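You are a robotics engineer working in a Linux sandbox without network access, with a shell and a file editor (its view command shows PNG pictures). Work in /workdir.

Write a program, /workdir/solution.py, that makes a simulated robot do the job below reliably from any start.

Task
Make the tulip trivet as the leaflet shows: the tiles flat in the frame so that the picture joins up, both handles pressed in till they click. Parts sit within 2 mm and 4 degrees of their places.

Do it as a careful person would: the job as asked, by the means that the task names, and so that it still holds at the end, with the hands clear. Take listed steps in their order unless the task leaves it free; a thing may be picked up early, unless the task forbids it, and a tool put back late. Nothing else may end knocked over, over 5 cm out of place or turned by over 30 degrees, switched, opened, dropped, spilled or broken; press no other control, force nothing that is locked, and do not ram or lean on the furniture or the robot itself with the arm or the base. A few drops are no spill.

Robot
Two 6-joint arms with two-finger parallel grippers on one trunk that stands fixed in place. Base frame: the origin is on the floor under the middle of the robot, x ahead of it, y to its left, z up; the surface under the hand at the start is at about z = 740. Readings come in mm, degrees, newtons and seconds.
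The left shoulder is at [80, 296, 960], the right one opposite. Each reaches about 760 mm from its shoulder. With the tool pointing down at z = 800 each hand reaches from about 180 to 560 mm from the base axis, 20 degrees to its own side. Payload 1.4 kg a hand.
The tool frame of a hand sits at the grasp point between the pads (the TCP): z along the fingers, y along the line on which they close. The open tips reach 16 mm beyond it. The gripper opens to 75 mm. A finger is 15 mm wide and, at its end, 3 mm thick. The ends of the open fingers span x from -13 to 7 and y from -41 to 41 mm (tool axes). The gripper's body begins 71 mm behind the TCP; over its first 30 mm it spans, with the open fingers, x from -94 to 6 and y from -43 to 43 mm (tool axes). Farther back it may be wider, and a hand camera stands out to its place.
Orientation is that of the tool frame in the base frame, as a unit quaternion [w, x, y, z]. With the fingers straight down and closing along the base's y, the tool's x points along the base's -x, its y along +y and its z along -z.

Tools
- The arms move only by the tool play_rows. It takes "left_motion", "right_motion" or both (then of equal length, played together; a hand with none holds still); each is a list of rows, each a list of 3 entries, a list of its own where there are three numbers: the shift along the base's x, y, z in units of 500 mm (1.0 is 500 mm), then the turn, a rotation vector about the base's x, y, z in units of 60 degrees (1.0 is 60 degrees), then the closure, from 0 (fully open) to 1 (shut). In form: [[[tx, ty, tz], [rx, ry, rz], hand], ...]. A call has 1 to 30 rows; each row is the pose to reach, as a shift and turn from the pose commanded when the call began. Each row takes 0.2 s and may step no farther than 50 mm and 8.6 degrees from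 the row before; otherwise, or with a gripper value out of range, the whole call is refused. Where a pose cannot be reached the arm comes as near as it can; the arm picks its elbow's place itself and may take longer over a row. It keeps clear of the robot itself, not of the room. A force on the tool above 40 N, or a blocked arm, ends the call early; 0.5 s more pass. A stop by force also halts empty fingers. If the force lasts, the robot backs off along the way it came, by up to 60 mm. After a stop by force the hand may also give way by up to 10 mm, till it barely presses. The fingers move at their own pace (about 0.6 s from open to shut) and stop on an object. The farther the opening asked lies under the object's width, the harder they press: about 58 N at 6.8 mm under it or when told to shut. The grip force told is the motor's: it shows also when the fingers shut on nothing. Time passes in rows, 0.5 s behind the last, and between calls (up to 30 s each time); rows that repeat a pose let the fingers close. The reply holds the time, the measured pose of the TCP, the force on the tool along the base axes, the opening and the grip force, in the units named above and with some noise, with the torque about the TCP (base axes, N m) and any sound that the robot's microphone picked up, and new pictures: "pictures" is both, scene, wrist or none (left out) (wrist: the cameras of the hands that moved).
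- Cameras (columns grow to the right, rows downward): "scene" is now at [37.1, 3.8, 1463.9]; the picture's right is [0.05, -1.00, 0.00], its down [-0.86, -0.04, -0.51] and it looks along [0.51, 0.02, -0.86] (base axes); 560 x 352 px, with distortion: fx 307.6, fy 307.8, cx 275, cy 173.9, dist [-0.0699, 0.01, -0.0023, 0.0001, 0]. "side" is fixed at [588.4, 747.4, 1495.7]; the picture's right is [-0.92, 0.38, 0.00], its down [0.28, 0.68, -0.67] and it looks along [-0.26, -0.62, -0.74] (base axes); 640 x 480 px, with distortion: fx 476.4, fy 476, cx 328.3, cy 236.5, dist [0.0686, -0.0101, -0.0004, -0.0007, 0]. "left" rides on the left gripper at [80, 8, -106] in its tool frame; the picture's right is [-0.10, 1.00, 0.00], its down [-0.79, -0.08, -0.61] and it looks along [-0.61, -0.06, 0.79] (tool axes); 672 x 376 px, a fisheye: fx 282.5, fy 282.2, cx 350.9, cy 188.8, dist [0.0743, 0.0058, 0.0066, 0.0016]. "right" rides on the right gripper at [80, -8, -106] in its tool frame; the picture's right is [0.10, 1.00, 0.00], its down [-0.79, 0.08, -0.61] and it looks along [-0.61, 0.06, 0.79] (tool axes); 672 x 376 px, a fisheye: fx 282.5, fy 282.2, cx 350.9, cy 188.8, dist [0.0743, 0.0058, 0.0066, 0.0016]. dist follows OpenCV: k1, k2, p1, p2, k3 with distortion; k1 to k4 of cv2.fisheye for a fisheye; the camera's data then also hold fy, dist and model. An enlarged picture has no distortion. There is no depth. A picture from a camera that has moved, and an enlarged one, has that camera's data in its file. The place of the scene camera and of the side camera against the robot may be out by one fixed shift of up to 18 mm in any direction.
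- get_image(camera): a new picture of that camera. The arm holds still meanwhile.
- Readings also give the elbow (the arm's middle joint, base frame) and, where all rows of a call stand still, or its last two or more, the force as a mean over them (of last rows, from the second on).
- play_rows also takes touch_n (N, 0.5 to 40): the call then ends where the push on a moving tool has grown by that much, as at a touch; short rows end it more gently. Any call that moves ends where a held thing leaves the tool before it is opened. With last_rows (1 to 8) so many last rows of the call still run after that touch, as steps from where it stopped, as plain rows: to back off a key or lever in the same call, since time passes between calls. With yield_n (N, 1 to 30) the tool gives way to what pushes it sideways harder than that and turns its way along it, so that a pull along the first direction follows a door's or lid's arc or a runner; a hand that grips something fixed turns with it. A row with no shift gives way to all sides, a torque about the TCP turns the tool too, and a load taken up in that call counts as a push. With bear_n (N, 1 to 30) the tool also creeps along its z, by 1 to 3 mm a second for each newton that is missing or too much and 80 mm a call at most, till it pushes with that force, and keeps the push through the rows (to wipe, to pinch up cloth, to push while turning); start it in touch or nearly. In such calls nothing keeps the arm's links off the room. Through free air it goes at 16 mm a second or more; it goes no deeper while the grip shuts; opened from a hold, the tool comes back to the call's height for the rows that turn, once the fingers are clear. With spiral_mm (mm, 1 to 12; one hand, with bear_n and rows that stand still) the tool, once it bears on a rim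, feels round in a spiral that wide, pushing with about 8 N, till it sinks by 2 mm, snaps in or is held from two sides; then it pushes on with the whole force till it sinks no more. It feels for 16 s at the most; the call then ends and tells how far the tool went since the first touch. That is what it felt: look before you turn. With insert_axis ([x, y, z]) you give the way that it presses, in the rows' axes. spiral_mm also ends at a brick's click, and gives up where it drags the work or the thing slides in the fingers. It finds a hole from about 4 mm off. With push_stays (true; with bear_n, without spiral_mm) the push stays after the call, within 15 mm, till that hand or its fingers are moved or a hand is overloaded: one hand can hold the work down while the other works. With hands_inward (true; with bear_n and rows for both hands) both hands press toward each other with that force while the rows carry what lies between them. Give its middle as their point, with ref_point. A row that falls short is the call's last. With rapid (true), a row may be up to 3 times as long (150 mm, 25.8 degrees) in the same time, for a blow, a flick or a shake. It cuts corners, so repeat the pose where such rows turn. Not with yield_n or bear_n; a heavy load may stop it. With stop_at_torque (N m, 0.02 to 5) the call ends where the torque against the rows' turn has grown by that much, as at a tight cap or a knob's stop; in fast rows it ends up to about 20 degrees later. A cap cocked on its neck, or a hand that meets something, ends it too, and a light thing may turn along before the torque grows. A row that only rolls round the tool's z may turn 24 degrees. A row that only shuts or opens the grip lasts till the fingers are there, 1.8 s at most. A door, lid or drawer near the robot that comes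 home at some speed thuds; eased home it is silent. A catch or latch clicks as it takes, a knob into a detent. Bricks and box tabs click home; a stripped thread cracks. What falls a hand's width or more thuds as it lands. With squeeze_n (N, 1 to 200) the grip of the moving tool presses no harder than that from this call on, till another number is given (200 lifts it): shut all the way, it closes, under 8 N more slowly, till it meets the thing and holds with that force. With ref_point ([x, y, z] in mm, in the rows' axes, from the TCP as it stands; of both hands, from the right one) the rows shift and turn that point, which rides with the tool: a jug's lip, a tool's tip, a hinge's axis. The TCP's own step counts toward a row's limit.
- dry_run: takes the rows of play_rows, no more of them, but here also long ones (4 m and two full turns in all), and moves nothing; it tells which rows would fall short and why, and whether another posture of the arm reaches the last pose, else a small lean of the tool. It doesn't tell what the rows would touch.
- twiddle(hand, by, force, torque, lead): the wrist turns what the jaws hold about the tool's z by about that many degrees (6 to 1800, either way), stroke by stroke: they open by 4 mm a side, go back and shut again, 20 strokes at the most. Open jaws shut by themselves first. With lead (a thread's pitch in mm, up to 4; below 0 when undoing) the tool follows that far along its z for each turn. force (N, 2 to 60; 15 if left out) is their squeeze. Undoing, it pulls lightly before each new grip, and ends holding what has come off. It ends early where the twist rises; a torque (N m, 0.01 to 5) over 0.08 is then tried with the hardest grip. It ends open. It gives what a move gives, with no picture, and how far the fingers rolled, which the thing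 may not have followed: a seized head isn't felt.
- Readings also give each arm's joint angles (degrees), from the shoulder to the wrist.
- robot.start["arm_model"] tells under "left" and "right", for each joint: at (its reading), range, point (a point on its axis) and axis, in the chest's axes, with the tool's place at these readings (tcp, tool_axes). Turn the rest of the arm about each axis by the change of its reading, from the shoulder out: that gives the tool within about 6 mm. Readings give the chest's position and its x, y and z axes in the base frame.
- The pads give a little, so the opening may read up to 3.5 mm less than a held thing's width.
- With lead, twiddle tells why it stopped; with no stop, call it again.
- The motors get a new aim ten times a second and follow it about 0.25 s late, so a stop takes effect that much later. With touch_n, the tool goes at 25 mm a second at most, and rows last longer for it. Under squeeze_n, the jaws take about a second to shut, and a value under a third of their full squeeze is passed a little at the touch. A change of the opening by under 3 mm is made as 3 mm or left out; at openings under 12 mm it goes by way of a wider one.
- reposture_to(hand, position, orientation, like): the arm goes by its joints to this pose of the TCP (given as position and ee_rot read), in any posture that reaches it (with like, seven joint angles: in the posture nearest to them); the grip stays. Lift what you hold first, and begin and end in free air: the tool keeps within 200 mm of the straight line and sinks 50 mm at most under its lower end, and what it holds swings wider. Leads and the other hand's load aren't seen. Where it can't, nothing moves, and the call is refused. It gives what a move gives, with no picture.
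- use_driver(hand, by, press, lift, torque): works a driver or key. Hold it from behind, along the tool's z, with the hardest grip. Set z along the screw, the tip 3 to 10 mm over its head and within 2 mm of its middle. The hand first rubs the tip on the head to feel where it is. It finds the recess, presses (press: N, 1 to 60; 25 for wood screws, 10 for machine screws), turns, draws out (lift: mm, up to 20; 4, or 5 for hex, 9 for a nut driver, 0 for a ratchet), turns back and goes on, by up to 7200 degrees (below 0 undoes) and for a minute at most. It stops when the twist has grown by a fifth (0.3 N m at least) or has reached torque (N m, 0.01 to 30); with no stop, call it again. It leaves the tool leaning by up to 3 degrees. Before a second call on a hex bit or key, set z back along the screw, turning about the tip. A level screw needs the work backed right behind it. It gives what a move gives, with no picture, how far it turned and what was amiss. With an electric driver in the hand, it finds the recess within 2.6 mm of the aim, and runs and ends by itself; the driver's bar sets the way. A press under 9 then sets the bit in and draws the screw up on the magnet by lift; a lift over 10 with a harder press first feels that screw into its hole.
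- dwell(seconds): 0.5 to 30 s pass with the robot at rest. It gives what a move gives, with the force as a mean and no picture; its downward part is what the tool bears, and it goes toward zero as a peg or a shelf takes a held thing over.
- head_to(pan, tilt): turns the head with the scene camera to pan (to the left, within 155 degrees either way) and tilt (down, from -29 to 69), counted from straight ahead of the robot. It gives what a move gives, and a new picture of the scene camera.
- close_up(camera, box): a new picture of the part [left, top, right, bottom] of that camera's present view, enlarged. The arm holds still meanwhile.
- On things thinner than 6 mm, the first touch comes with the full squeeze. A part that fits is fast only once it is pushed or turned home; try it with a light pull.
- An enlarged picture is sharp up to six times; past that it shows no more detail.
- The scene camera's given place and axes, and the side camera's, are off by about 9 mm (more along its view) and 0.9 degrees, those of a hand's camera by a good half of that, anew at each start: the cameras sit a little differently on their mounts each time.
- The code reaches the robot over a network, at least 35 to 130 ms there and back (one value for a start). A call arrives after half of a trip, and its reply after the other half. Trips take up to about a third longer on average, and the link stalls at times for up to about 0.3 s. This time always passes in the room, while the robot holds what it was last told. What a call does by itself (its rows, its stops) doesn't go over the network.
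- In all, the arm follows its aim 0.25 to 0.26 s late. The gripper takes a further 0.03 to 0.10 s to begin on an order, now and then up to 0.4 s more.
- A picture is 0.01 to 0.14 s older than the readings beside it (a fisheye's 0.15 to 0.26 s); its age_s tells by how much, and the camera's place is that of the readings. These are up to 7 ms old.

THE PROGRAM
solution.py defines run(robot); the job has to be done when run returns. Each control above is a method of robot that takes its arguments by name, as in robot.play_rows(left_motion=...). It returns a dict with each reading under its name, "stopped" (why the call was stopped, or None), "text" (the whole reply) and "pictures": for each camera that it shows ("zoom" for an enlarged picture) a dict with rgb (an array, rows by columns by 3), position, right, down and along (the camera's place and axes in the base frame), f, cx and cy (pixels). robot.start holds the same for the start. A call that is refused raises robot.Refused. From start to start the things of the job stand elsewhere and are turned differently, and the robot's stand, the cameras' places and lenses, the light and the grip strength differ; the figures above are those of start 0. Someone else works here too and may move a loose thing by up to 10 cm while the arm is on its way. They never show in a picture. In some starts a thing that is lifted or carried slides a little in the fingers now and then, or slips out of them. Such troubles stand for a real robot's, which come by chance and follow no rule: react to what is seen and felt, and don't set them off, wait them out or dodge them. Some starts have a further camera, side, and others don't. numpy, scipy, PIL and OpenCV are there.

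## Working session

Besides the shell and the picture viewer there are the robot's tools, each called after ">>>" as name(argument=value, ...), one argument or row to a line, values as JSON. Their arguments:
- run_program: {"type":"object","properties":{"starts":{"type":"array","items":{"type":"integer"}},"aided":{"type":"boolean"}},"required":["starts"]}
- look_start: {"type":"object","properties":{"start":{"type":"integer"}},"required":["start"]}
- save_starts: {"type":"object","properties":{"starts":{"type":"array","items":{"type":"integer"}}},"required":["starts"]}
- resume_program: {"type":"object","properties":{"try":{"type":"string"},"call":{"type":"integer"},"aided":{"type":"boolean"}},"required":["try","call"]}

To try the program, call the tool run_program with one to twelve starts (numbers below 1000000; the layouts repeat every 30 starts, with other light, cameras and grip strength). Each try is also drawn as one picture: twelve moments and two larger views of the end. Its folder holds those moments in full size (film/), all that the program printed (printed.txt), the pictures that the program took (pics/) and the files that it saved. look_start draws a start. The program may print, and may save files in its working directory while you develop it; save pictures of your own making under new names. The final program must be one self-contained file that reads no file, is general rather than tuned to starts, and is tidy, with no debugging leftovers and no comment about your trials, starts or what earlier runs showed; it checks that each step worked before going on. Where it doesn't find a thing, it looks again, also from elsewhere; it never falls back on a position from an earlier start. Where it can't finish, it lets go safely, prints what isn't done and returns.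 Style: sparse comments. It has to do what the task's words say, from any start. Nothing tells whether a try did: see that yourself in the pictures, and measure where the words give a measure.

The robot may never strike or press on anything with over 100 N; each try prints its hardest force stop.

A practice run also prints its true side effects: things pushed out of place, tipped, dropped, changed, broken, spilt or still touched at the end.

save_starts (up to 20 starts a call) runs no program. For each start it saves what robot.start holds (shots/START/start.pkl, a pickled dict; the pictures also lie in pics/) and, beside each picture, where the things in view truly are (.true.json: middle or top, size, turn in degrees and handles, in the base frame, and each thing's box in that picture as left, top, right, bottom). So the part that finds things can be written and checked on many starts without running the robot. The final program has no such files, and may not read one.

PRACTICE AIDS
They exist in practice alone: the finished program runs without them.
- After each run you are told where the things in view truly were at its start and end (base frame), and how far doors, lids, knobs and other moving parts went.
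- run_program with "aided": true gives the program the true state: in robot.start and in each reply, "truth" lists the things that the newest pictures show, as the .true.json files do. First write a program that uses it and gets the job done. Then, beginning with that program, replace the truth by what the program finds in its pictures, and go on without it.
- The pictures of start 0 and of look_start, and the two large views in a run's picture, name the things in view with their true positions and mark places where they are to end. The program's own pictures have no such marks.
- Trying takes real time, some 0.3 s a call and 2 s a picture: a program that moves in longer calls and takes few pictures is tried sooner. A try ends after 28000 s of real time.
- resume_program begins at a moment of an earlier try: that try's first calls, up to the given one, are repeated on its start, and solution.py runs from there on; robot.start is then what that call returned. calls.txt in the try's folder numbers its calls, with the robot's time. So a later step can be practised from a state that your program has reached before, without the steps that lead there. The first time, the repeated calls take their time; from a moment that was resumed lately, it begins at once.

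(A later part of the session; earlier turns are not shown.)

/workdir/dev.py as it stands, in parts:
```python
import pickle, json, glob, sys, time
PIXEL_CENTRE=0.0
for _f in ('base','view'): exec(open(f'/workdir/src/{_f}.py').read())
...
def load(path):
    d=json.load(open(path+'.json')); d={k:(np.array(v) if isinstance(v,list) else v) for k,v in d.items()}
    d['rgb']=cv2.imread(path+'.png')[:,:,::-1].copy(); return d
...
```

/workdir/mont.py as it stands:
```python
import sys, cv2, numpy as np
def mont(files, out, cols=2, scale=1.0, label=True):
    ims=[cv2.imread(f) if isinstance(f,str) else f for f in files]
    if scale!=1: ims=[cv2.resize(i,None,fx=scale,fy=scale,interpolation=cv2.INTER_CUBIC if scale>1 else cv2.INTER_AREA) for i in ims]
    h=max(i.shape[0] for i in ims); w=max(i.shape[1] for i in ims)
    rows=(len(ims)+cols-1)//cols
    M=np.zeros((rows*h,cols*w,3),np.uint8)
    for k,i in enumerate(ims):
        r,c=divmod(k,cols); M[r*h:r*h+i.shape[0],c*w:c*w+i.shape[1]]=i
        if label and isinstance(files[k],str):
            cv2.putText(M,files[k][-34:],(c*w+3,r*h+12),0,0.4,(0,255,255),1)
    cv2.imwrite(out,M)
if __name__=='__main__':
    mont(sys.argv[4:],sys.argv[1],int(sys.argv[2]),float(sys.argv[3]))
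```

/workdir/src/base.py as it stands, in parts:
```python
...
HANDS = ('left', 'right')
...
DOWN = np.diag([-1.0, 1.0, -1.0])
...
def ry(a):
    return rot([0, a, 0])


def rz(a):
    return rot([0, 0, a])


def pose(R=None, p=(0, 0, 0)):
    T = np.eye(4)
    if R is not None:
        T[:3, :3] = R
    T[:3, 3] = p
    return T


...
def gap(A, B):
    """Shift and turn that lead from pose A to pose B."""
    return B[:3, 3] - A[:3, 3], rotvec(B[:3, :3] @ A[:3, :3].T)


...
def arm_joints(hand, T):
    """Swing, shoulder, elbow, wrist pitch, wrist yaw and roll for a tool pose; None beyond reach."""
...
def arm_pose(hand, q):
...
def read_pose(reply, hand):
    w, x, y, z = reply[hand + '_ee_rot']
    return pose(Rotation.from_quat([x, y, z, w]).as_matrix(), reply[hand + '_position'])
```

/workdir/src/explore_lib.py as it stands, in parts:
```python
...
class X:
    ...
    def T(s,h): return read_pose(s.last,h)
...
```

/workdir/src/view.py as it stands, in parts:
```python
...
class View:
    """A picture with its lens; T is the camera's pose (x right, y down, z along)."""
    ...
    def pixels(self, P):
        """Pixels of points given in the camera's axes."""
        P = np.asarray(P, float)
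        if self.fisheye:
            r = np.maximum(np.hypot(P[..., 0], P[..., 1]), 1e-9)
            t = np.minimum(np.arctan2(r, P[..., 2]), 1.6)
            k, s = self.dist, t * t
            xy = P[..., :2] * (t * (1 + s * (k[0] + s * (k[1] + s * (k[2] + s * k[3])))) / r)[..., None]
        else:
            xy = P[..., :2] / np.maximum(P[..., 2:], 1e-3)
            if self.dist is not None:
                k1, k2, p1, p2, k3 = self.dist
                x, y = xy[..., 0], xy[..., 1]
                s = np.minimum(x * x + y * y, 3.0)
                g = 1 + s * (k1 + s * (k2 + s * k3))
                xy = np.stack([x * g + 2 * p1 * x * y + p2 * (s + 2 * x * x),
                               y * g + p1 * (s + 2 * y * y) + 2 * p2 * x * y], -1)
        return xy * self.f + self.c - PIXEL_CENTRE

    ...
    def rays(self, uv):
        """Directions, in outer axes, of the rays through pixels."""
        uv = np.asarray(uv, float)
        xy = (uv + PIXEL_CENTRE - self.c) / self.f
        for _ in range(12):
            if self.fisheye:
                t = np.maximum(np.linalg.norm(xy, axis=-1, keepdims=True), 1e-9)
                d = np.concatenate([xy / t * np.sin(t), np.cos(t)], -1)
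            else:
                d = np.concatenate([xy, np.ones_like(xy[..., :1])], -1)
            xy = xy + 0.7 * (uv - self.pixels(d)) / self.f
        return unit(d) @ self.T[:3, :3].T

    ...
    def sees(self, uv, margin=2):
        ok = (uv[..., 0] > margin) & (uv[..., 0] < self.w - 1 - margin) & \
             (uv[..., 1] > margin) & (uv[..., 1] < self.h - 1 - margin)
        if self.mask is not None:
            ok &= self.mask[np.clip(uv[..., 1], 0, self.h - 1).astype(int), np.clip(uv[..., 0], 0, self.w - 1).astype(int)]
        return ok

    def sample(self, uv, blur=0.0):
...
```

View /workdir/v/a.png

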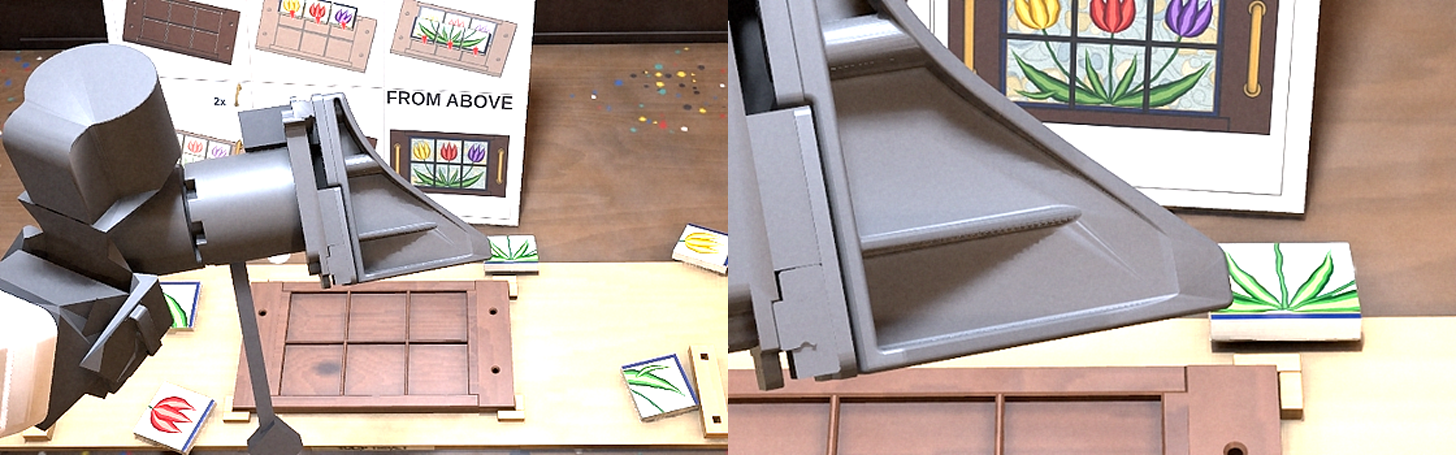

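View /workdir/v/b.png

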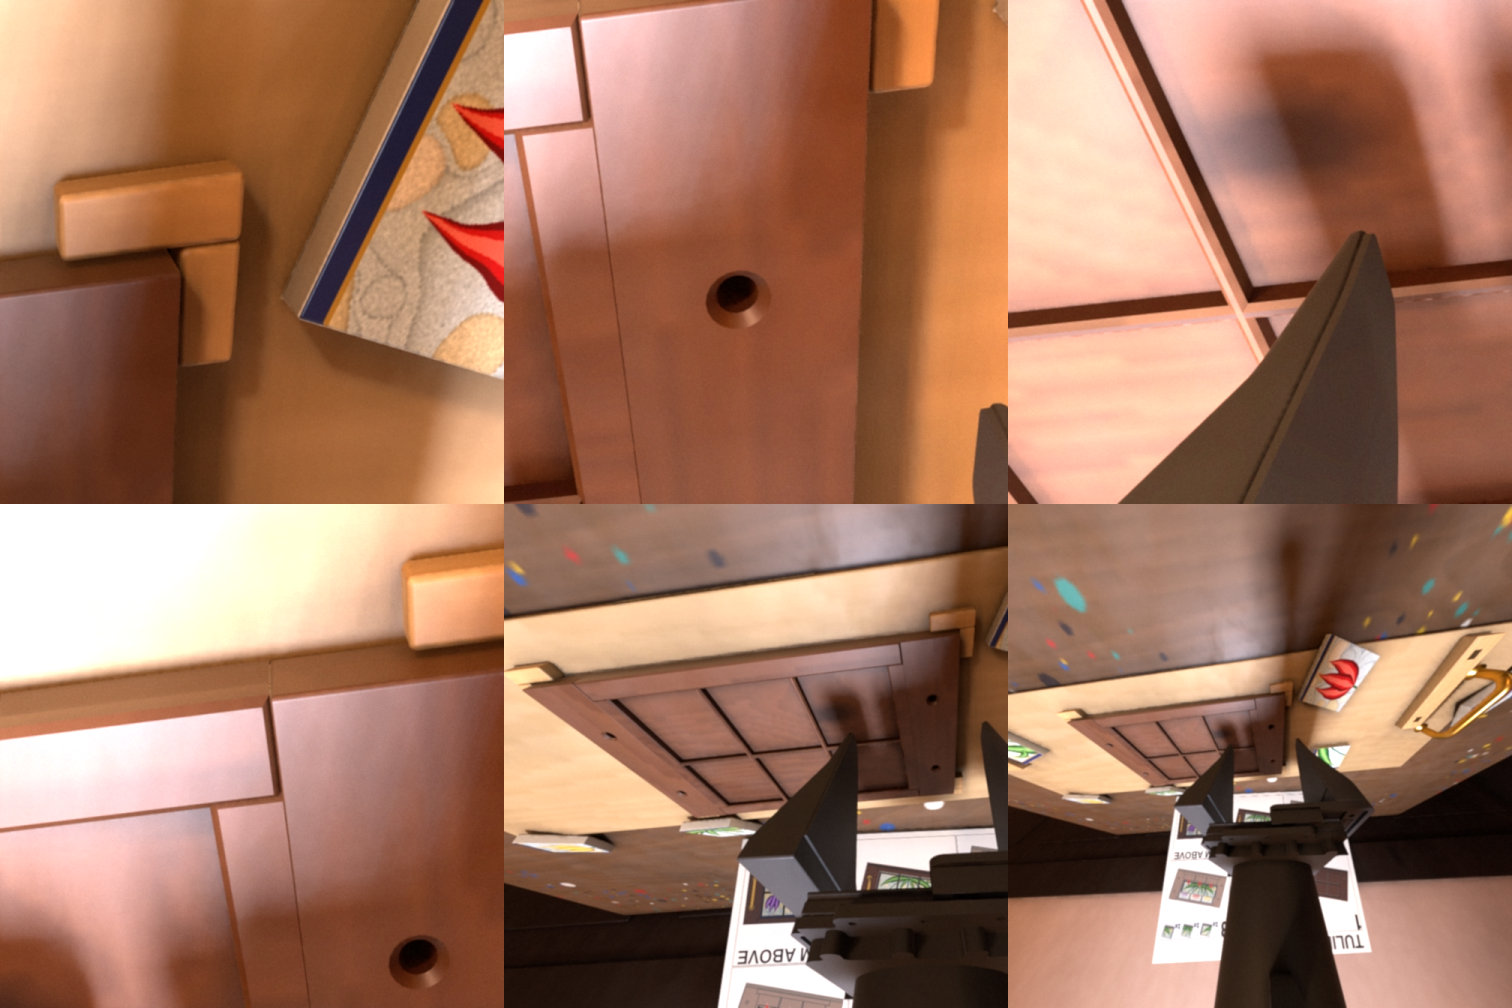

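View /workdir/v/c.png

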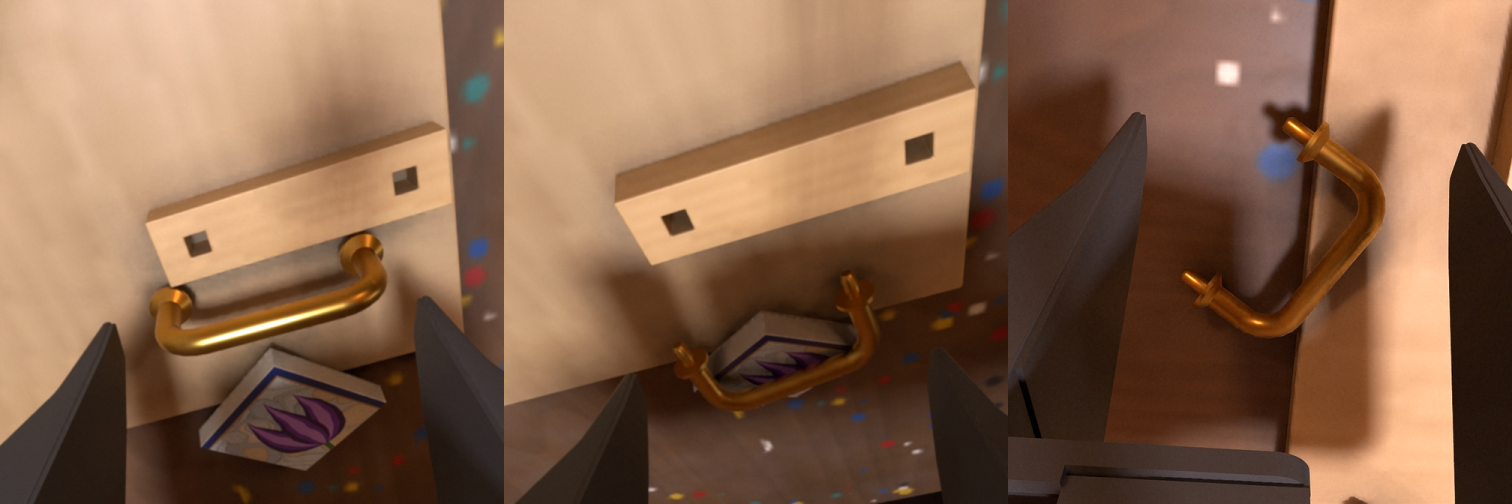

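```bash
cd /workdir; cat > t_pc.py <<'EOF'
exec(open('dev.py').read())
L=pickle.load(open('runs/006_start0/log.pkl','rb'))
for a,b in ((0,1),(0,2),(3,4),(3,6),(3,8),(10,11),(14,15)):
    A=View(L[a]['pic']); B=View(L[b]['pic'])
    g=np.stack(np.meshgrid(np.arange(20,B.w-20,3.),np.arange(20,B.h-20,3.)),-1)
    B.T=A.T=np.eye(4)
    uv=A.pixels(B.rays(g)); k=B.f[0]/A.f[0]
    ok=A.sees(uv)
    tgt=B.sample(g,k*1.2).mean(-1)
    def res(x): 
        s=A.sample(uv+x[:2],0.8).mean(-1); return ((s*x[2]+x[3]-tgt)*ok).ravel()
    r=least_squares(res,[0.1,0.1,1,0],diff_step=None,x_scale=[1,1,.1,10],method='lm',jac=lambda x:np.stack([(res(x+d)-res(x-d))/(2*d.sum()) for d in np.diag([.2,.2,.01,1])],1))
    print(a,b,k,r.x,np.degrees(np.linalg.norm(View(L[a]['pic']).T[:3,:3]-View(L[b]['pic']).T[:3,:3])))
EOF
python3 t_pc.py
```

```text
0 1 2.1401170351105328 [-0.24 -0.28  0.97  2.52] 0.0
0 2 5.9531859557867355 [-0.28 -0.31  0.89 11.59] 0.0
3 4 4.535221238938053 [-0.8   0.92  0.85  2.02] 0.0350689741431574
3 6 5.335221238938053 [-0.32  0.53  1.03  1.63] 0.05699592006184656
3 8 1.111504424778761 [-0.22  0.71  0.85 -1.48] 0.05477708538590181
10 11 2.607433628318584 [-0.67 -1.02  0.99  0.18] 0.02286025551684534
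14 15 2.694513274336283 [-0.27 -0.36  0.87 -2.26] 0.007862905095293382
```

```bash
cd /workdir; sed -i 's/^PIXEL_CENTRE=0.0$//' dev.py; sed -i 's/ - PIXEL_CENTRE/ - 0.5/; s/uv + PIXEL_CENTRE/uv + 0.5/' src/view.py; cat > src/e3.py <<'EOF'
import pickle
class J:
    def __init__(s,robot):
        s.r=robot; s.last=robot.start; s.C={h:read_pose(robot.start,h) for h in HANDS}; s.log=[]
    def qc(s,h): return arm_joints(h,s.C[h])
    def play(s,paths,tag,**kw):
        m={}
        for h,qs in paths.items():
            rows=[]
            for q in qs:
                d,w=gap(s.C[h],arm_pose(h,q)); rows.append([list(d/500),list(w/60),0.0])
            m[h+'_motion']=rows
        s.last=s.r.play_rows(pictures='none',**m,**kw)
        for h,qs in paths.items(): s.C[h]=arm_pose(h,qs[-1])
        s.rec(tag)
    def rec(s,tag):
        s.log.append(dict(tag=tag,t=s.last['clock'],stop=s.last['stopped'],**{h:dict(qc=s.qc(h),q=arm_joints(h,read_pose(s.last,h)),raw=s.last[h+'_joint angles'],p=s.last[h+'_position'],F=s.last[h+'_ft_force'],M=s.last[h+'_wrist_torque']) for h in HANDS}))
    def line(s,goal,n,tag,hold=0):
        s.play({h:list(np.linspace(s.qc(h),goal[h],n+1)[1:])+[goal[h]]*hold for h in HANDS},tag)
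    def dwell(s,t,tag):
        s.last=s.r.dwell(seconds=t); s.rec(tag)
def run(robot):
    j=J(robot); j.rec('start')
    for P in (pose(ry(-15)@DOWN,[500,150,830]),pose(rz(40)@DOWN,[300,120,830])):
        M=np.diag([1,-1,1,1.]); G={'left':arm_joints('left',P),'right':arm_joints('right',M@P@M)}
        add=lambda d:{h:G[h]+d for h in HANDS}
        j.line(G,20,'arrive'); j.dwell(1,'dwell'); j.dwell(3,'dwell')
        sg=np.array([1,1,-1,1,1,1.])
        for n in (1,3,10,25):
            for s in (1,-1):
                j.line(add(s*3*sg),4,'off'); j.line(G,n,f'from{s} n{n}'); j.dwell(0.5,'dwell')
        for s in (1,-1):
            for k in range(1,21): j.line(add(s*0.15*k*sg) if s==1 else add((3-0.15*k)*sg),1,f'ramp{s}')
        for amp,n,per in ((1.5,12,2),(1.5,24,2),(1.5,24,4),(2.0,28,4)):
            for s in (1,-1):
                j.line(add(s*3*sg),4,'off')
                j.play({h:[G[h]+s*sg*amp*(1-k/n)*np.cos(2*np.pi*k/per) for k in range(n+1)] for h in HANDS},f'dither{s} {amp} {n} {per}')
    pickle.dump(j.log,open('log.pkl','wb'))
EOF
cat src/base.py src/e3.py > solution.py
```

```text
(no output)
```

>>> run_program(
  starts=[0,1],
  aided=true,
)

```text
start 0: the program ran to its end; ended at 277 s after 166 calls; force stops 0; side effects: none; picture: runs/007_start0/film.png
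truly, at the start (base frame, mm): yellow tulip tile middle [594.0, -252.0, 754.0], turned 151.0 degrees; red tulip tile middle [403.0, 259.0, 758.0], turned 159.0 degrees; purple tulip tile middle [450.0, 463.0, 755.0], turned -138.0 degrees; two-leaf tile middle [432.0, -180.0, 758.0], turned 104.0 degrees; stem tile middle [588.0, -51.0, 754.0], turned -90.0 degrees; one-leaf tile middle [523.0, 285.0, 758.0], turned 0.0 degrees; brass handle middle [444.0, 399.0, 773.0], turned 89.0 degrees; brass handle middle [458.0, -298.0, 756.0], turned -79.0 degrees; trivet frame middle [478.0, 80.0, 760.0], turned -90.0 degrees; kit board middle [478.0, 80.0, 752.0], turned -90.0 degrees
truly, at the end (base frame, mm): yellow tulip tile middle [594.0, -252.0, 754.0], turned 151.0 degrees; red tulip tile middle [403.0, 259.0, 758.0], turned 159.0 degrees; purple tulip tile middle [450.0, 463.0, 755.0], turned -138.0 degrees; two-leaf tile middle [432.0, -180.0, 758.0], turned 104.0 degrees; stem tile middle [588.0, -51.0, 754.0], turned -90.0 degrees; one-leaf tile middle [523.0, 285.0, 758.0], turned 0.0 degrees; brass handle middle [444.0, 399.0, 773.0], turned 89.0 degrees; brass handle middle [458.0, -298.0, 756.0], turned -79.0 degrees; trivet frame middle [478.0, 80.0, 760.0], turned -90.0 degrees; kit board middle [478.0, 80.0, 752.0], turned -90.0 degrees; leaflet middle [745.0, 140.0, 873.0], turned -95.0 degrees

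start 1: the program ran to its end; ended at 268 s after 166 calls; force stops 0; side effects: none; picture: runs/007_start1/film.png
truly, at the start (base frame, mm): yellow tulip tile middle [590.0, -303.0, 754.0], turned -80.0 degrees; red tulip tile middle [365.0, 158.0, 754.0], turned 113.0 degrees; purple tulip tile middle [526.0, 313.0, 758.0], turned 54.0 degrees; two-leaf tile middle [416.0, -215.0, 758.0], turned -49.0 degrees; stem tile middle [523.0, -230.0, 758.0], turned 180.0 degrees; one-leaf tile middle [542.0, 194.0, 758.0], turned 125.0 degrees; brass handle middle [431.0, 333.0, 759.0], turned 43.0 degrees; brass handle middle [576.0, -380.0, 754.0], turned -7.0 degrees; trivet frame middle [478.0, -20.0, 760.0], turned -90.0 degrees; kit board middle [478.0, -20.0, 752.0], turned -90.0 degrees
truly, at the end (base frame, mm): yellow tulip tile middle [590.0, -303.0, 754.0], turned -80.0 degrees; red tulip tile middle [312.0, 219.0, 745.0], turned 107.0 degrees; purple tulip tile middle [526.0, 313.0, 758.0], turned 54.0 degrees; two-leaf tile middle [416.0, -215.0, 758.0], turned -49.0 degrees; stem tile middle [523.0, -230.0, 758.0], turned 180.0 degrees; one-leaf tile middle [542.0, 194.0, 758.0], turned 125.0 degrees; brass handle middle [431.0, 333.0, 759.0], turned 43.0 degrees; brass handle middle [576.0, -380.0, 754.0], turned -7.0 degrees; trivet frame middle [478.0, -20.0, 760.0], turned -90.0 degrees; kit board middle [478.0, -20.0, 752.0], turned -90.0 degrees; leaflet middle [730.0, -26.0, 873.0], turned -93.0 degrees
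```

```bash
cd /workdir; ls runs; cat > t_fr.py <<'EOF'
exec(open('dev.py').read())
L=pickle.load(open(sys.argv[1]+'/log.pkl','rb'))
for l in L[int(sys.argv[2]):int(sys.argv[3])]:
    if l['tag']=='off': continue
    a=l['left'];b=l['right']
    print('%-18s'%l['tag'],' '.join('%5.2f'%x for x in a['q']-a['qc']),'|',' '.join('%5.2f'%x for x in b['q']-b['qc']), l['stop'] or '')
EOF
python3 t_fr.py runs/007_start0 0 84
```

```text
002_start0
004_start3
005_start0
006_start0
007_start0
007_start1
start               0.00  0.00  0.00  0.00  0.00  0.00 |  0.00  0.00  0.00  0.00  0.00  0.00 
arrive              0.55 -1.58  1.87  0.57 -0.94 -0.75 | -0.19 -1.11  1.17  0.75  0.75  0.65 
dwell               0.40 -1.63  1.83  0.38 -0.67 -0.41 | -0.22 -1.04  0.84  0.78  0.64  0.35 
dwell               0.41 -1.56  1.67  0.42 -0.78 -0.41 | -0.20 -1.05  0.84  0.69  0.60  0.34 
from1 n1            0.54  1.56 -0.78  1.27  1.20  1.15 |  0.39  1.32 -0.90  0.98  1.15  0.92 
dwell               0.08  1.66 -0.55  0.47  0.49  0.51 |  0.04  1.28 -0.63  0.66  0.63  0.52 
from-1 n1          -0.56 -1.60  1.98 -1.48 -1.28 -1.05 | -0.41 -1.53  1.91 -1.21 -0.99 -1.05 
dwell              -0.15 -1.64  1.86 -0.97 -0.65 -0.49 | -0.06 -1.41  1.64 -0.74 -0.47 -0.44 
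from1 n3            0.14  1.79 -0.69  1.05  0.73  1.14 |  0.35  1.25 -0.91  0.98  0.63  0.80 
dwell               0.12  1.71 -0.75  0.77  0.60  0.92 |  0.31  1.45 -1.26  1.22  0.38  0.52 
from-1 n3          -0.28 -1.34  1.53 -1.12 -0.82 -0.58 | -0.14 -1.24  1.91 -1.40 -0.57 -0.68 
dwell              -0.24 -1.42  1.69 -1.30 -0.78 -0.51 | -0.13 -1.11  1.55 -1.02 -0.25 -0.50 
from1 n10           0.55  1.54 -0.67  0.54  0.38  0.62 |  0.37  1.39 -0.79  0.87  0.54  0.66 
dwell               0.50  1.60 -0.77  0.58  0.37  0.44 |  0.32  1.38 -0.77  0.85  0.55  0.71 
from-1 n10         -0.32 -1.29  1.14 -0.65 -1.11 -0.61 | -0.22 -1.31  1.62 -1.07 -0.46 -0.73 
dwell              -0.33 -1.30  1.17 -0.68 -0.83 -0.40 | -0.20 -1.30  1.59 -1.06 -0.45 -0.64 
from1 n25           0.44  1.62 -0.85  0.84  0.60  0.83 |  0.39  1.40 -0.46  0.50  0.64  0.64 
dwell               0.43  1.55 -0.75  0.76  0.46  0.62 |  0.29  1.35 -0.32  0.27  0.70  0.39 
from-1 n25         -0.53 -1.39  0.93 -0.61 -0.84 -0.45 | -0.33 -1.21  1.10 -0.51 -0.52 -0.73 
dwell              -0.54 -1.47  1.06 -0.74 -0.68 -0.34 | -0.35 -1.26  1.18 -0.60 -0.37 -0.50 
ramp1              -0.46 -1.11  0.91 -0.47 -0.81 -0.36 | -0.37 -1.39  1.25 -0.68 -0.54 -0.66 
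ramp1              -0.52 -1.24  1.04 -0.63 -0.97 -0.48 | -0.44 -1.53  1.42 -0.71 -0.36 -0.47 
ramp1              -0.56 -1.37  1.26 -0.86 -0.74 -0.44 | -0.49 -1.57  1.42 -0.75 -0.37 -0.52 
ramp1              -0.44 -1.26  1.07 -0.65 -0.79 -0.63 | -0.35 -1.36  1.23 -0.56 -0.53 -0.51 
ramp1              -0.47 -1.18  0.76 -0.29 -0.78 -0.57 | -0.31 -1.51  1.41 -0.77 -0.59 -0.63 
ramp1              -0.43 -1.27  0.82 -0.34 -0.72 -0.57 | -0.43 -1.61  1.45 -0.81 -0.48 -0.72 
ramp1              -0.53 -1.42  1.05 -0.59 -0.59 -0.47 | -0.33 -1.46  1.13 -0.68 -0.58 -0.56 
ramp1              -0.50 -1.26  1.01 -0.56 -0.60 -0.46 | -0.25 -1.62  1.27 -0.81 -0.73 -0.47 
ramp1              -0.29 -1.26  0.98 -0.44 -0.74 -0.49 | -0.39 -1.27  1.14 -0.61 -0.44 -0.59 
ramp1              -0.33 -1.41  1.11 -0.57 -0.90 -0.63 | -0.43 -1.34  1.14 -0.63 -0.42 -0.42 
ramp1              -0.48 -1.56  1.26 -0.70 -0.65 -0.48 | -0.26 -1.43  1.09 -0.52 -0.55 -0.43 
ramp1              -0.53 -1.50  1.31 -0.78 -0.62 -0.52 | -0.26 -1.25  0.93 -0.41 -0.74 -0.51 
ramp1              -0.47 -1.26  0.99 -0.40 -0.83 -0.62 | -0.40 -1.46  1.19 -0.66 -0.43 -0.72 
ramp1              -0.49 -1.19  1.00 -0.50 -0.64 -0.58 | -0.32 -1.23  1.01 -0.64 -0.49 -0.54 
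ramp1              -0.31 -1.50  1.33 -0.77 -0.67 -0.62 | -0.29 -1.22  1.03 -0.60 -0.58 -0.65 
ramp1              -0.48 -1.48  1.39 -0.92 -0.56 -0.43 | -0.39 -1.32  1.12 -0.70 -0.48 -0.77 
ramp1              -0.46 -1.70  1.67 -1.13 -0.73 -0.62 | -0.39 -1.49  1.32 -0.78 -0.56 -0.50 
ramp1              -0.40 -1.37  1.13 -0.51 -0.70 -0.51 | -0.37 -1.57  1.37 -0.79 -0.30 -0.41 
ramp1              -0.42 -1.52  1.29 -0.68 -0.87 -0.68 | -0.33 -1.46  1.33 -0.64 -0.48 -0.64 
ramp1              -0.48 -1.39  1.06 -0.50 -0.70 -0.48 | -0.16 -1.49  1.30 -0.63 -0.61 -0.65 
ramp-1             -0.25 -1.21  0.77 -0.24 -0.56 -0.29 | -0.03 -1.30  1.05 -0.31 -0.41 -0.37 
ramp-1             -0.12 -1.09  0.62 -0.06 -0.40 -0.12 |  0.11 -1.19  0.95 -0.24 -0.41 -0.31 
ramp-1             -0.02 -0.91  0.42  0.11 -0.25 -0.04 |  0.15 -1.06  0.82 -0.09 -0.24 -0.05 
ramp-1              0.06 -0.74  0.15  0.22 -0.15  0.19 |  0.20 -0.97  0.78 -0.10 -0.12  0.08 
ramp-1              0.18 -0.60  0.03  0.31 -0.12  0.26 |  0.31 -0.83  0.64  0.04  0.04  0.27 
ramp-1              0.16 -0.50 -0.05  0.24  0.13  0.44 |  0.42 -0.66  0.46  0.21  0.17  0.24 
ramp-1              0.25 -0.29 -0.28  0.40  0.27  0.42 |  0.41 -0.46  0.19  0.46  0.23  0.33 
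ramp-1              0.40 -0.05 -0.60  0.47  0.34  0.57 |  0.39 -0.29  0.02  0.35  0.43  0.53 
ramp-1              0.51 -0.07 -0.23  0.13  0.43  0.76 |  0.49 -0.14 -0.14  0.48  0.31  0.42 
ramp-1              0.51  0.23 -0.60  0.35  0.58  0.71 |  0.47  0.02 -0.28  0.61  0.47  0.51 
ramp-1              0.51  0.30 -0.65  0.45  0.61  0.67 |  0.25  0.03 -0.14  0.24  0.65  0.57 
ramp-1              0.49  0.39 -0.68  0.50  0.64  0.54 |  0.36  0.17 -0.29  0.37  0.54  0.67 
ramp-1              0.56  0.70 -1.09  0.89  0.49  0.58 |  0.28  0.34 -0.47  0.55  0.58  0.61 
ramp-1              0.52  0.79 -0.41  0.45  0.47  0.61 |  0.38  0.50 -0.51  0.44  0.43  0.61 
ramp-1              0.42  1.03 -0.64  0.56  0.51  0.56 |  0.34  0.68 -0.26  0.27  0.61  0.49 
ramp-1              0.51  1.12 -0.68  0.59  0.42  0.44 |  0.39  0.82 -0.41  0.36  0.61  0.53 
ramp-1              0.46  1.26 -0.81  0.70  0.48  0.56 |  0.33  0.92 -0.45  0.38  0.63  0.55 
ramp-1              0.58  1.31 -0.20  0.35  0.42  0.43 |  0.30  1.09 -0.65  0.62  0.56  0.56 
ramp-1              0.42  1.53 -0.49  0.60  0.61  0.66 |  0.26  1.19 -0.55  0.46  0.69  0.68 
ramp-1              0.46  1.68 -0.54  0.50  0.68  0.58 |  0.19  1.36 -0.71  0.49  0.80  0.59 
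dither1 1.5 12 2    0.10  1.15  0.51  0.08  0.29  0.40 | -0.08  1.39 -0.22  0.23  0.39  0.21 
dither-1 1.5 12 2  -0.01 -0.90  0.64 -0.48 -0.62 -0.17 |  0.03 -1.06  1.16 -0.72 -0.13 -0.21 
dither1 1.5 24 2    0.04  1.37 -0.29  0.38  0.14  0.24 | -0.10  1.12  0.18  0.02  0.25  0.25 
dither-1 1.5 24 2   0.07 -0.67 -0.09 -0.19 -0.46 -0.28 |  0.06 -1.19  1.13 -0.55 -0.13 -0.25 
dither1 1.5 24 4    0.04  0.82  0.31  0.03 -0.03  0.02 | -0.08  0.65  0.49 -0.13  0.11  0.02 
dither-1 1.5 24 4   0.08 -0.41  0.64 -0.36 -0.20  0.05 | -0.04 -0.69  0.58 -0.20  0.03  0.05 
dither1 2.0 28 4    0.20  0.32  0.45 -0.03 -0.16 -0.03 | -0.12  0.57  0.27 -0.11  0.18  0.30 
dither-1 2.0 28 4   0.11 -0.39  0.21 -0.07 -0.19 -0.10 |  0.03 -0.38  0.28 -0.22  0.01 -0.01 
```

```bash
cd /workdir; cat > t_fr2.py <<'EOF'
exec(open('dev.py').read())
def rawq(h,r): 
    return np.array([-r[0],r[1],r[3],r[4],90-r[5],r[6]]) if h=='left' else np.array([r[0],r[1],r[3],r[4],r[5]-90,-r[6]])
import itertools
for run in ('007_start0','007_start1'):
  L=pickle.load(open('runs/'+run+'/log.pkl','rb'))
  for h in HANDS:
    d=np.array([rawq(h,l[h]['raw'])-l[h]['q'] for l in L]); 
    e=np.array([arm_pose(h,rawq(h,l[h]['raw']))[:3,3]-l[h]['p'] for l in L])
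    print(run,h,d.mean(0),d.std(0),e.mean(0),e.std(0))
    for half in (L[:84],L[84:]):
        out=[]
        for tag,sl in (('ramp1',slice(0,20)),('ramp-1',slice(17,20)),('from1 n25',slice(0,1)),('from-1 n25',slice(0,1)),('from1 n10',slice(0,1)),('from-1 n10',slice(0,1))):
            X=[l for l in half if l['tag']==tag][sl]
            lag=np.array([rawq(h,l[h]['raw'])-l[h]['qc'] for l in X])
            res=np.array([l[h]['p']-arm_pose(h,l[h]['qc']+lag.mean(0))[:3,3] for l in X])
            print('   %-10s'%tag,lag.mean(0),lag.std(0) if len(X)>5 else '',res.std(0) if len(X)>5 else '')
L=pickle.load(open('runs/007_start0/log.pkl','rb'))
X=[l for l in L[:84] if l['tag'].startswith('ramp')]
for l in X: print(rawq('left',l['left']['raw']),l['left']['p'],l['left']['F'],round(l['t'],1))
EOF
python3 t_fr2.py
```

```text
007_start0 left [-0.   -0.01  0.01 -0.   -5.95 -0.  ] [0.04 0.06 0.09 0.08 5.43 0.06] [ -5.8  -16.28   1.82] [ 5.23 14.91  1.73]
   ramp1      [ -0.47  -1.37   1.13  -0.6  -12.04  -0.52] [0.08 0.13 0.16 0.18 1.75 0.07] [0.7  0.76 0.74]
   ramp-1     [  0.46   1.51  -0.4    0.5  -10.45   0.54]  
   from1 n25  [  0.45   1.46  -0.59   0.65 -10.2    0.85]  
   from-1 n25 [-0.55 -1.44  1.01 -0.75 -8.9  -0.35]  
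   from1 n10  [  0.55   1.56  -0.79   0.65 -10.     0.45]  
   from-1 n10 [-0.35 -1.34  1.21 -0.65 -8.5  -0.65]  
   ramp1      [-0.51 -0.99  1.09 -0.79 -2.47 -0.46] [0.09 0.11 0.11 0.09 1.71 0.13] [0.43 0.59 0.34]
   ramp-1     [ 0.48  1.13 -0.5   0.35 -0.98  0.65]  
   from1 n25  [ 0.6   1.11 -0.65  0.53 -0.4   0.7 ]  
   from-1 n25 [-0.5  -0.99  1.25 -0.97  0.7  -0.7 ]  
   from1 n10  [ 0.4   0.91 -0.45  0.53 -0.8   1.  ]  
   from-1 n10 [-0.2  -0.89  1.05 -0.77  0.9  -0.6 ]  
007_start0 right [-0.   -0.    0.   -0.    3.42  0.  ] [0.04 0.06 0.08 0.08 5.4  0.05] [-3.06  9.43  0.51] [ 5.91 14.45  2.08]
   ramp1      [-0.36 -1.43  1.23 -0.67  6.94 -0.55] [0.09 0.14 0.19 0.12 1.72 0.1 ] [0.56 0.54 0.59]
   ramp-1     [ 0.2   1.21 -0.6   0.47  8.58  0.7 ]  
   from1 n25  [ 0.35  1.36 -0.29  0.35  8.9   0.65]  
   from-1 n25 [-0.35 -1.34  1.21 -0.65 10.   -0.65]  
   from1 n10  [ 0.35  1.36 -0.89  0.95  9.    0.75]  
   from-1 n10 [-0.25 -1.34  1.61 -1.05 10.1  -0.65]  
   ramp1      [-0.47 -1.05  1.29 -0.79 -2.58 -0.5 ] [0.07 0.12 0.11 0.11 1.74 0.11] [0.29 0.43 0.38]
   ramp-1     [ 0.35  1.03 -0.5   0.15 -0.85  0.68]  
   from1 n25  [ 0.3   1.31 -0.75  0.63 -0.4   0.6 ]  
   from-1 n25 [-0.5  -1.09  1.05 -0.57  0.7  -0.3 ]  
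   from1 n10  [ 0.3   1.01 -0.55  0.63 -0.5   0.7 ]  
   from-1 n10 [-0.4  -0.99  1.05 -0.47  0.6  -0.4 ]  
007_start1 left [ 0.    0.01 -0.01  0.01 -6.21  0.01] [0.04 0.06 0.08 0.08 5.52 0.05] [ -6.08 -16.95   1.87] [ 5.28 15.15  1.73]
   ramp1      [ -0.48  -1.54   1.32  -0.73 -12.29  -0.56] [0.08 0.12 0.18 0.16 1.75 0.08] [0.59 0.39 0.74]
   ramp-1     [  0.5    1.35  -0.74   0.64 -10.38   0.5 ]  
   from1 n25  [  0.35   1.56  -0.79   0.75 -10.3    0.65]  
   from-1 n25 [-0.45 -1.34  1.41 -0.85 -9.2  -0.65]  
   from1 n10  [  0.35   1.66  -1.09   0.95 -10.3    0.65]  
   from-1 n10 [-0.35 -1.44  1.21 -0.85 -8.9  -0.75]  
   ramp1      [-0.48 -0.96  0.97 -0.61 -2.65 -0.61] [0.1  0.14 0.18 0.14 1.72 0.13] [0.52 0.39 0.22]
   ramp-1     [ 0.38  1.26 -0.56  0.55 -0.92  0.62]  
   from1 n25  [ 0.3   1.51 -0.85  0.63 -0.7   0.8 ]  
   from-1 n25 [-0.5  -1.09  0.95 -0.47  0.3  -0.6 ]  
   from1 n10  [ 0.6   1.51 -0.85  0.73 -0.6   0.6 ]  
   from-1 n10 [-0.5  -1.09  1.05 -0.67  0.6  -0.6 ]  
007_start1 right [ 0.    0.   -0.    0.    3.48 -0.  ] [0.04 0.06 0.08 0.08 5.41 0.06] [-3.17  9.64  0.52] [ 5.92 14.54  2.03]
   ramp1      [-0.43 -1.24  0.91 -0.58  7.03 -0.43] [0.07 0.13 0.15 0.14 1.73 0.09] [0.36 0.37 0.73]
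   ramp-1     [ 0.47  1.45 -0.84  1.    8.71  0.6 ]  
   from1 n25  [ 0.45  1.86 -0.99  1.15  9.    0.75]  
   from-1 n25 [-0.35 -0.94  0.71 -0.55 10.3  -0.55]  
   from1 n10  [ 0.35  1.46 -0.49  0.75  8.8   0.85]  
   from-1 n10 [-0.25 -1.14  0.81 -0.65 10.4  -0.55]  
   ramp1      [-0.4  -0.8   0.98 -0.62 -2.39 -0.48] [0.08 0.12 0.14 0.11 1.7  0.14] [0.44 0.31 0.42]
   ramp-1     [ 0.28  1.43 -0.86  0.82 -0.98  0.72]  
   from1 n25  [ 0.3   1.11 -0.65  0.63 -0.8   0.8 ]  
   from-1 n25 [-0.4  -1.19  1.25 -0.87  0.8  -0.4 ]  
   from1 n10  [ 0.3   1.31 -0.75  0.83 -0.8   0.7 ]  
   from-1 n10 [-0.2  -0.99  1.15 -0.77  0.8  -0.7 ]  
[-19.2  43.5  77.3  44.4  -4.2  18. ] [497.9, 146.2, 834.1] [-6.5, 1.7, -0.4] 52.3
[-19.1  43.5  77.3  44.4  -4.2  18. ] [498.2, 146.8, 834.0] [-5.9, 0.9, -0.3] 53.1
[-19.   43.5  77.3  44.4  -4.5  18.2] [498.8, 148.6, 833.6] [-5.0, 1.6, 0.5] 53.9
[-18.7  44.   76.7  45.   -4.6  18.3] [499.4, 151.0, 833.0] [-7.0, 2.6, -0.5] 54.7
[-18.6  44.1  76.5  45.3  -4.9  18.5] [499.7, 152.3, 833.1] [-6.8, 1.8, -0.4] 55.5
[-18.4  44.1  76.5  45.3  -5.   18.6] [500.3, 154.2, 833.0] [-5.6, 1.2, 0.5] 56.3
[-18.4  44.1  76.5  45.3  -5.3  18.9] [500.7, 155.2, 832.7] [-6.1, 1.1, 0.3] 57.2
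[-18.1  44.5  76.1  45.6  -5.4  19. ] [500.9, 157.0, 831.1] [-7.6, 2.5, -0.2] 58.0
[-17.8  44.6  76.1  45.8  -5.4  19.1] [501.3, 159.8, 830.7] [-6.8, 1.2, 0.3] 58.9
[-17.7  44.6  76.   45.8  -5.5  19.2] [501.6, 160.6, 830.8] [-5.8, 1.5, 0.2] 59.7
[-17.7  44.6  76.   45.8  -5.9  19.4] [501.9, 161.5, 830.8] [-7.5, 2.0, 0.2] 60.5
[-17.6  44.9  75.8  45.9  -5.9  19.5] [502.1, 162.8, 829.6] [-7.6, 2.5, 0.0] 61.3
[-17.4  45.2  75.5  46.3  -6.   19.6] [502.0, 164.4, 828.5] [-7.8, 2.3, -0.5] 62.3
[-17.3  45.4  75.4  46.3  -6.3  19.7] [502.7, 166.1, 827.5] [-7.3, 1.8, -0.6] 63.1
[-16.9  45.4  75.4  46.4  -6.3  19.9] [503.4, 169.0, 827.9] [-6.9, 1.5, -1.4] 64.0
[-16.9  45.4  75.4  46.4  -6.6  20.2] [503.7, 169.3, 827.0] [-8.3, 2.2, 0.3] 64.9
[-16.8  45.5  75.3  46.4  -6.7  20.3] [503.8, 170.6, 827.0] [-6.2, 0.9, 0.8] 65.7
[-16.6  45.9  74.7  47.2  -6.8  20.5] [503.9, 172.7, 826.2] [-7.7, 2.5, -0.3] 66.7
[-16.4  46.   74.6  47.2  -6.8  20.5] [504.2, 173.7, 826.2] [-6.1, 1.4, -0.5] 67.5
[-16.3  46.1  74.5  47.3  -7.1  20.7] [504.7, 175.0, 825.6] [-8.1, 1.7, 0.1] 68.4
[-16.3  46.1  74.4  47.4  -7.1  20.8] [505.1, 175.5, 826.0] [-7.8, 1.8, 0.3] 69.2
[-16.3  46.2  74.3  47.5  -7.1  20.8] [505.0, 175.4, 826.2] [-6.9, 1.9, -0.5] 70.0
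[-16.3  46.2  74.3  47.5  -7.1  20.8] [505.0, 175.0, 826.2] [-7.5, 2.1, 0.0] 70.8
[-16.4  46.2  74.1  47.5  -7.1  20.8] [505.6, 174.0, 826.6] [3.0, 0.3, 0.3] 71.7
[-16.5  46.2  74.2  47.4  -7.   20.8] [505.5, 173.5, 826.5] [-2.7, 0.0, -0.1] 72.5
[-16.6  46.2  74.1  47.3  -7.   20.8] [505.9, 172.2, 826.7] [3.4, -0.5, 0.6] 73.3
[-16.6  46.2  74.1  47.2  -7.   20.7] [506.0, 171.8, 826.6] [-1.2, 1.2, 0.6] 74.2
[-16.7  46.2  74.1  47.1  -7.   20.6] [506.9, 171.3, 826.6] [4.3, -0.3, 1.3] 75.0
[-16.7  46.2  74.3  46.8  -6.9  20.6] [506.4, 170.9, 825.7] [4.0, 0.4, 0.8] 75.8
[-16.8  46.2  74.4  46.7  -6.9  20.5] [506.6, 169.7, 825.5] [4.6, -1.3, 1.4] 76.6
[-17.   46.2  74.4  46.6  -6.8  20.3] [506.0, 168.4, 825.7] [4.2, -0.3, 0.6] 77.5
[-17.2  46.2  74.4  46.7  -6.7  20.1] [505.4, 167.0, 825.7] [4.4, -0.6, 1.5] 78.3
[-17.2  46.2  74.4  46.6  -6.3  19.9] [505.0, 165.6, 825.5] [5.1, -1.1, 0.7] 79.1
[-17.4  46.2  75.1  46.2  -6.2  19.7] [502.5, 164.3, 822.4] [5.9, -1.8, 0.0] 79.9
[-17.7  46.2  75.2  46.   -6.2  19.6] [502.2, 162.1, 822.1] [4.8, -1.5, -0.2] 80.7
[-17.7  46.2  75.2  46.   -5.8  19.3] [501.9, 161.2, 822.1] [5.4, -1.6, -0.1] 81.5
[-17.9  46.2  75.2  46.   -5.7  19.3] [501.4, 159.4, 822.1] [4.2, -1.3, 0.3] 82.4
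[-18.   46.2  75.8  45.6  -5.5  19. ] [499.3, 159.4, 819.6] [5.9, -1.7, -0.9] 83.2
[-18.3  46.2  75.8  45.6  -5.5  19. ] [498.8, 157.0, 819.7] [4.9, -1.3, -1.0] 84.0
[-18.4  46.2  75.9  45.3  -5.5  18.8] [498.9, 155.9, 819.3] [6.7, -2.0, -0.4] 84.8
```

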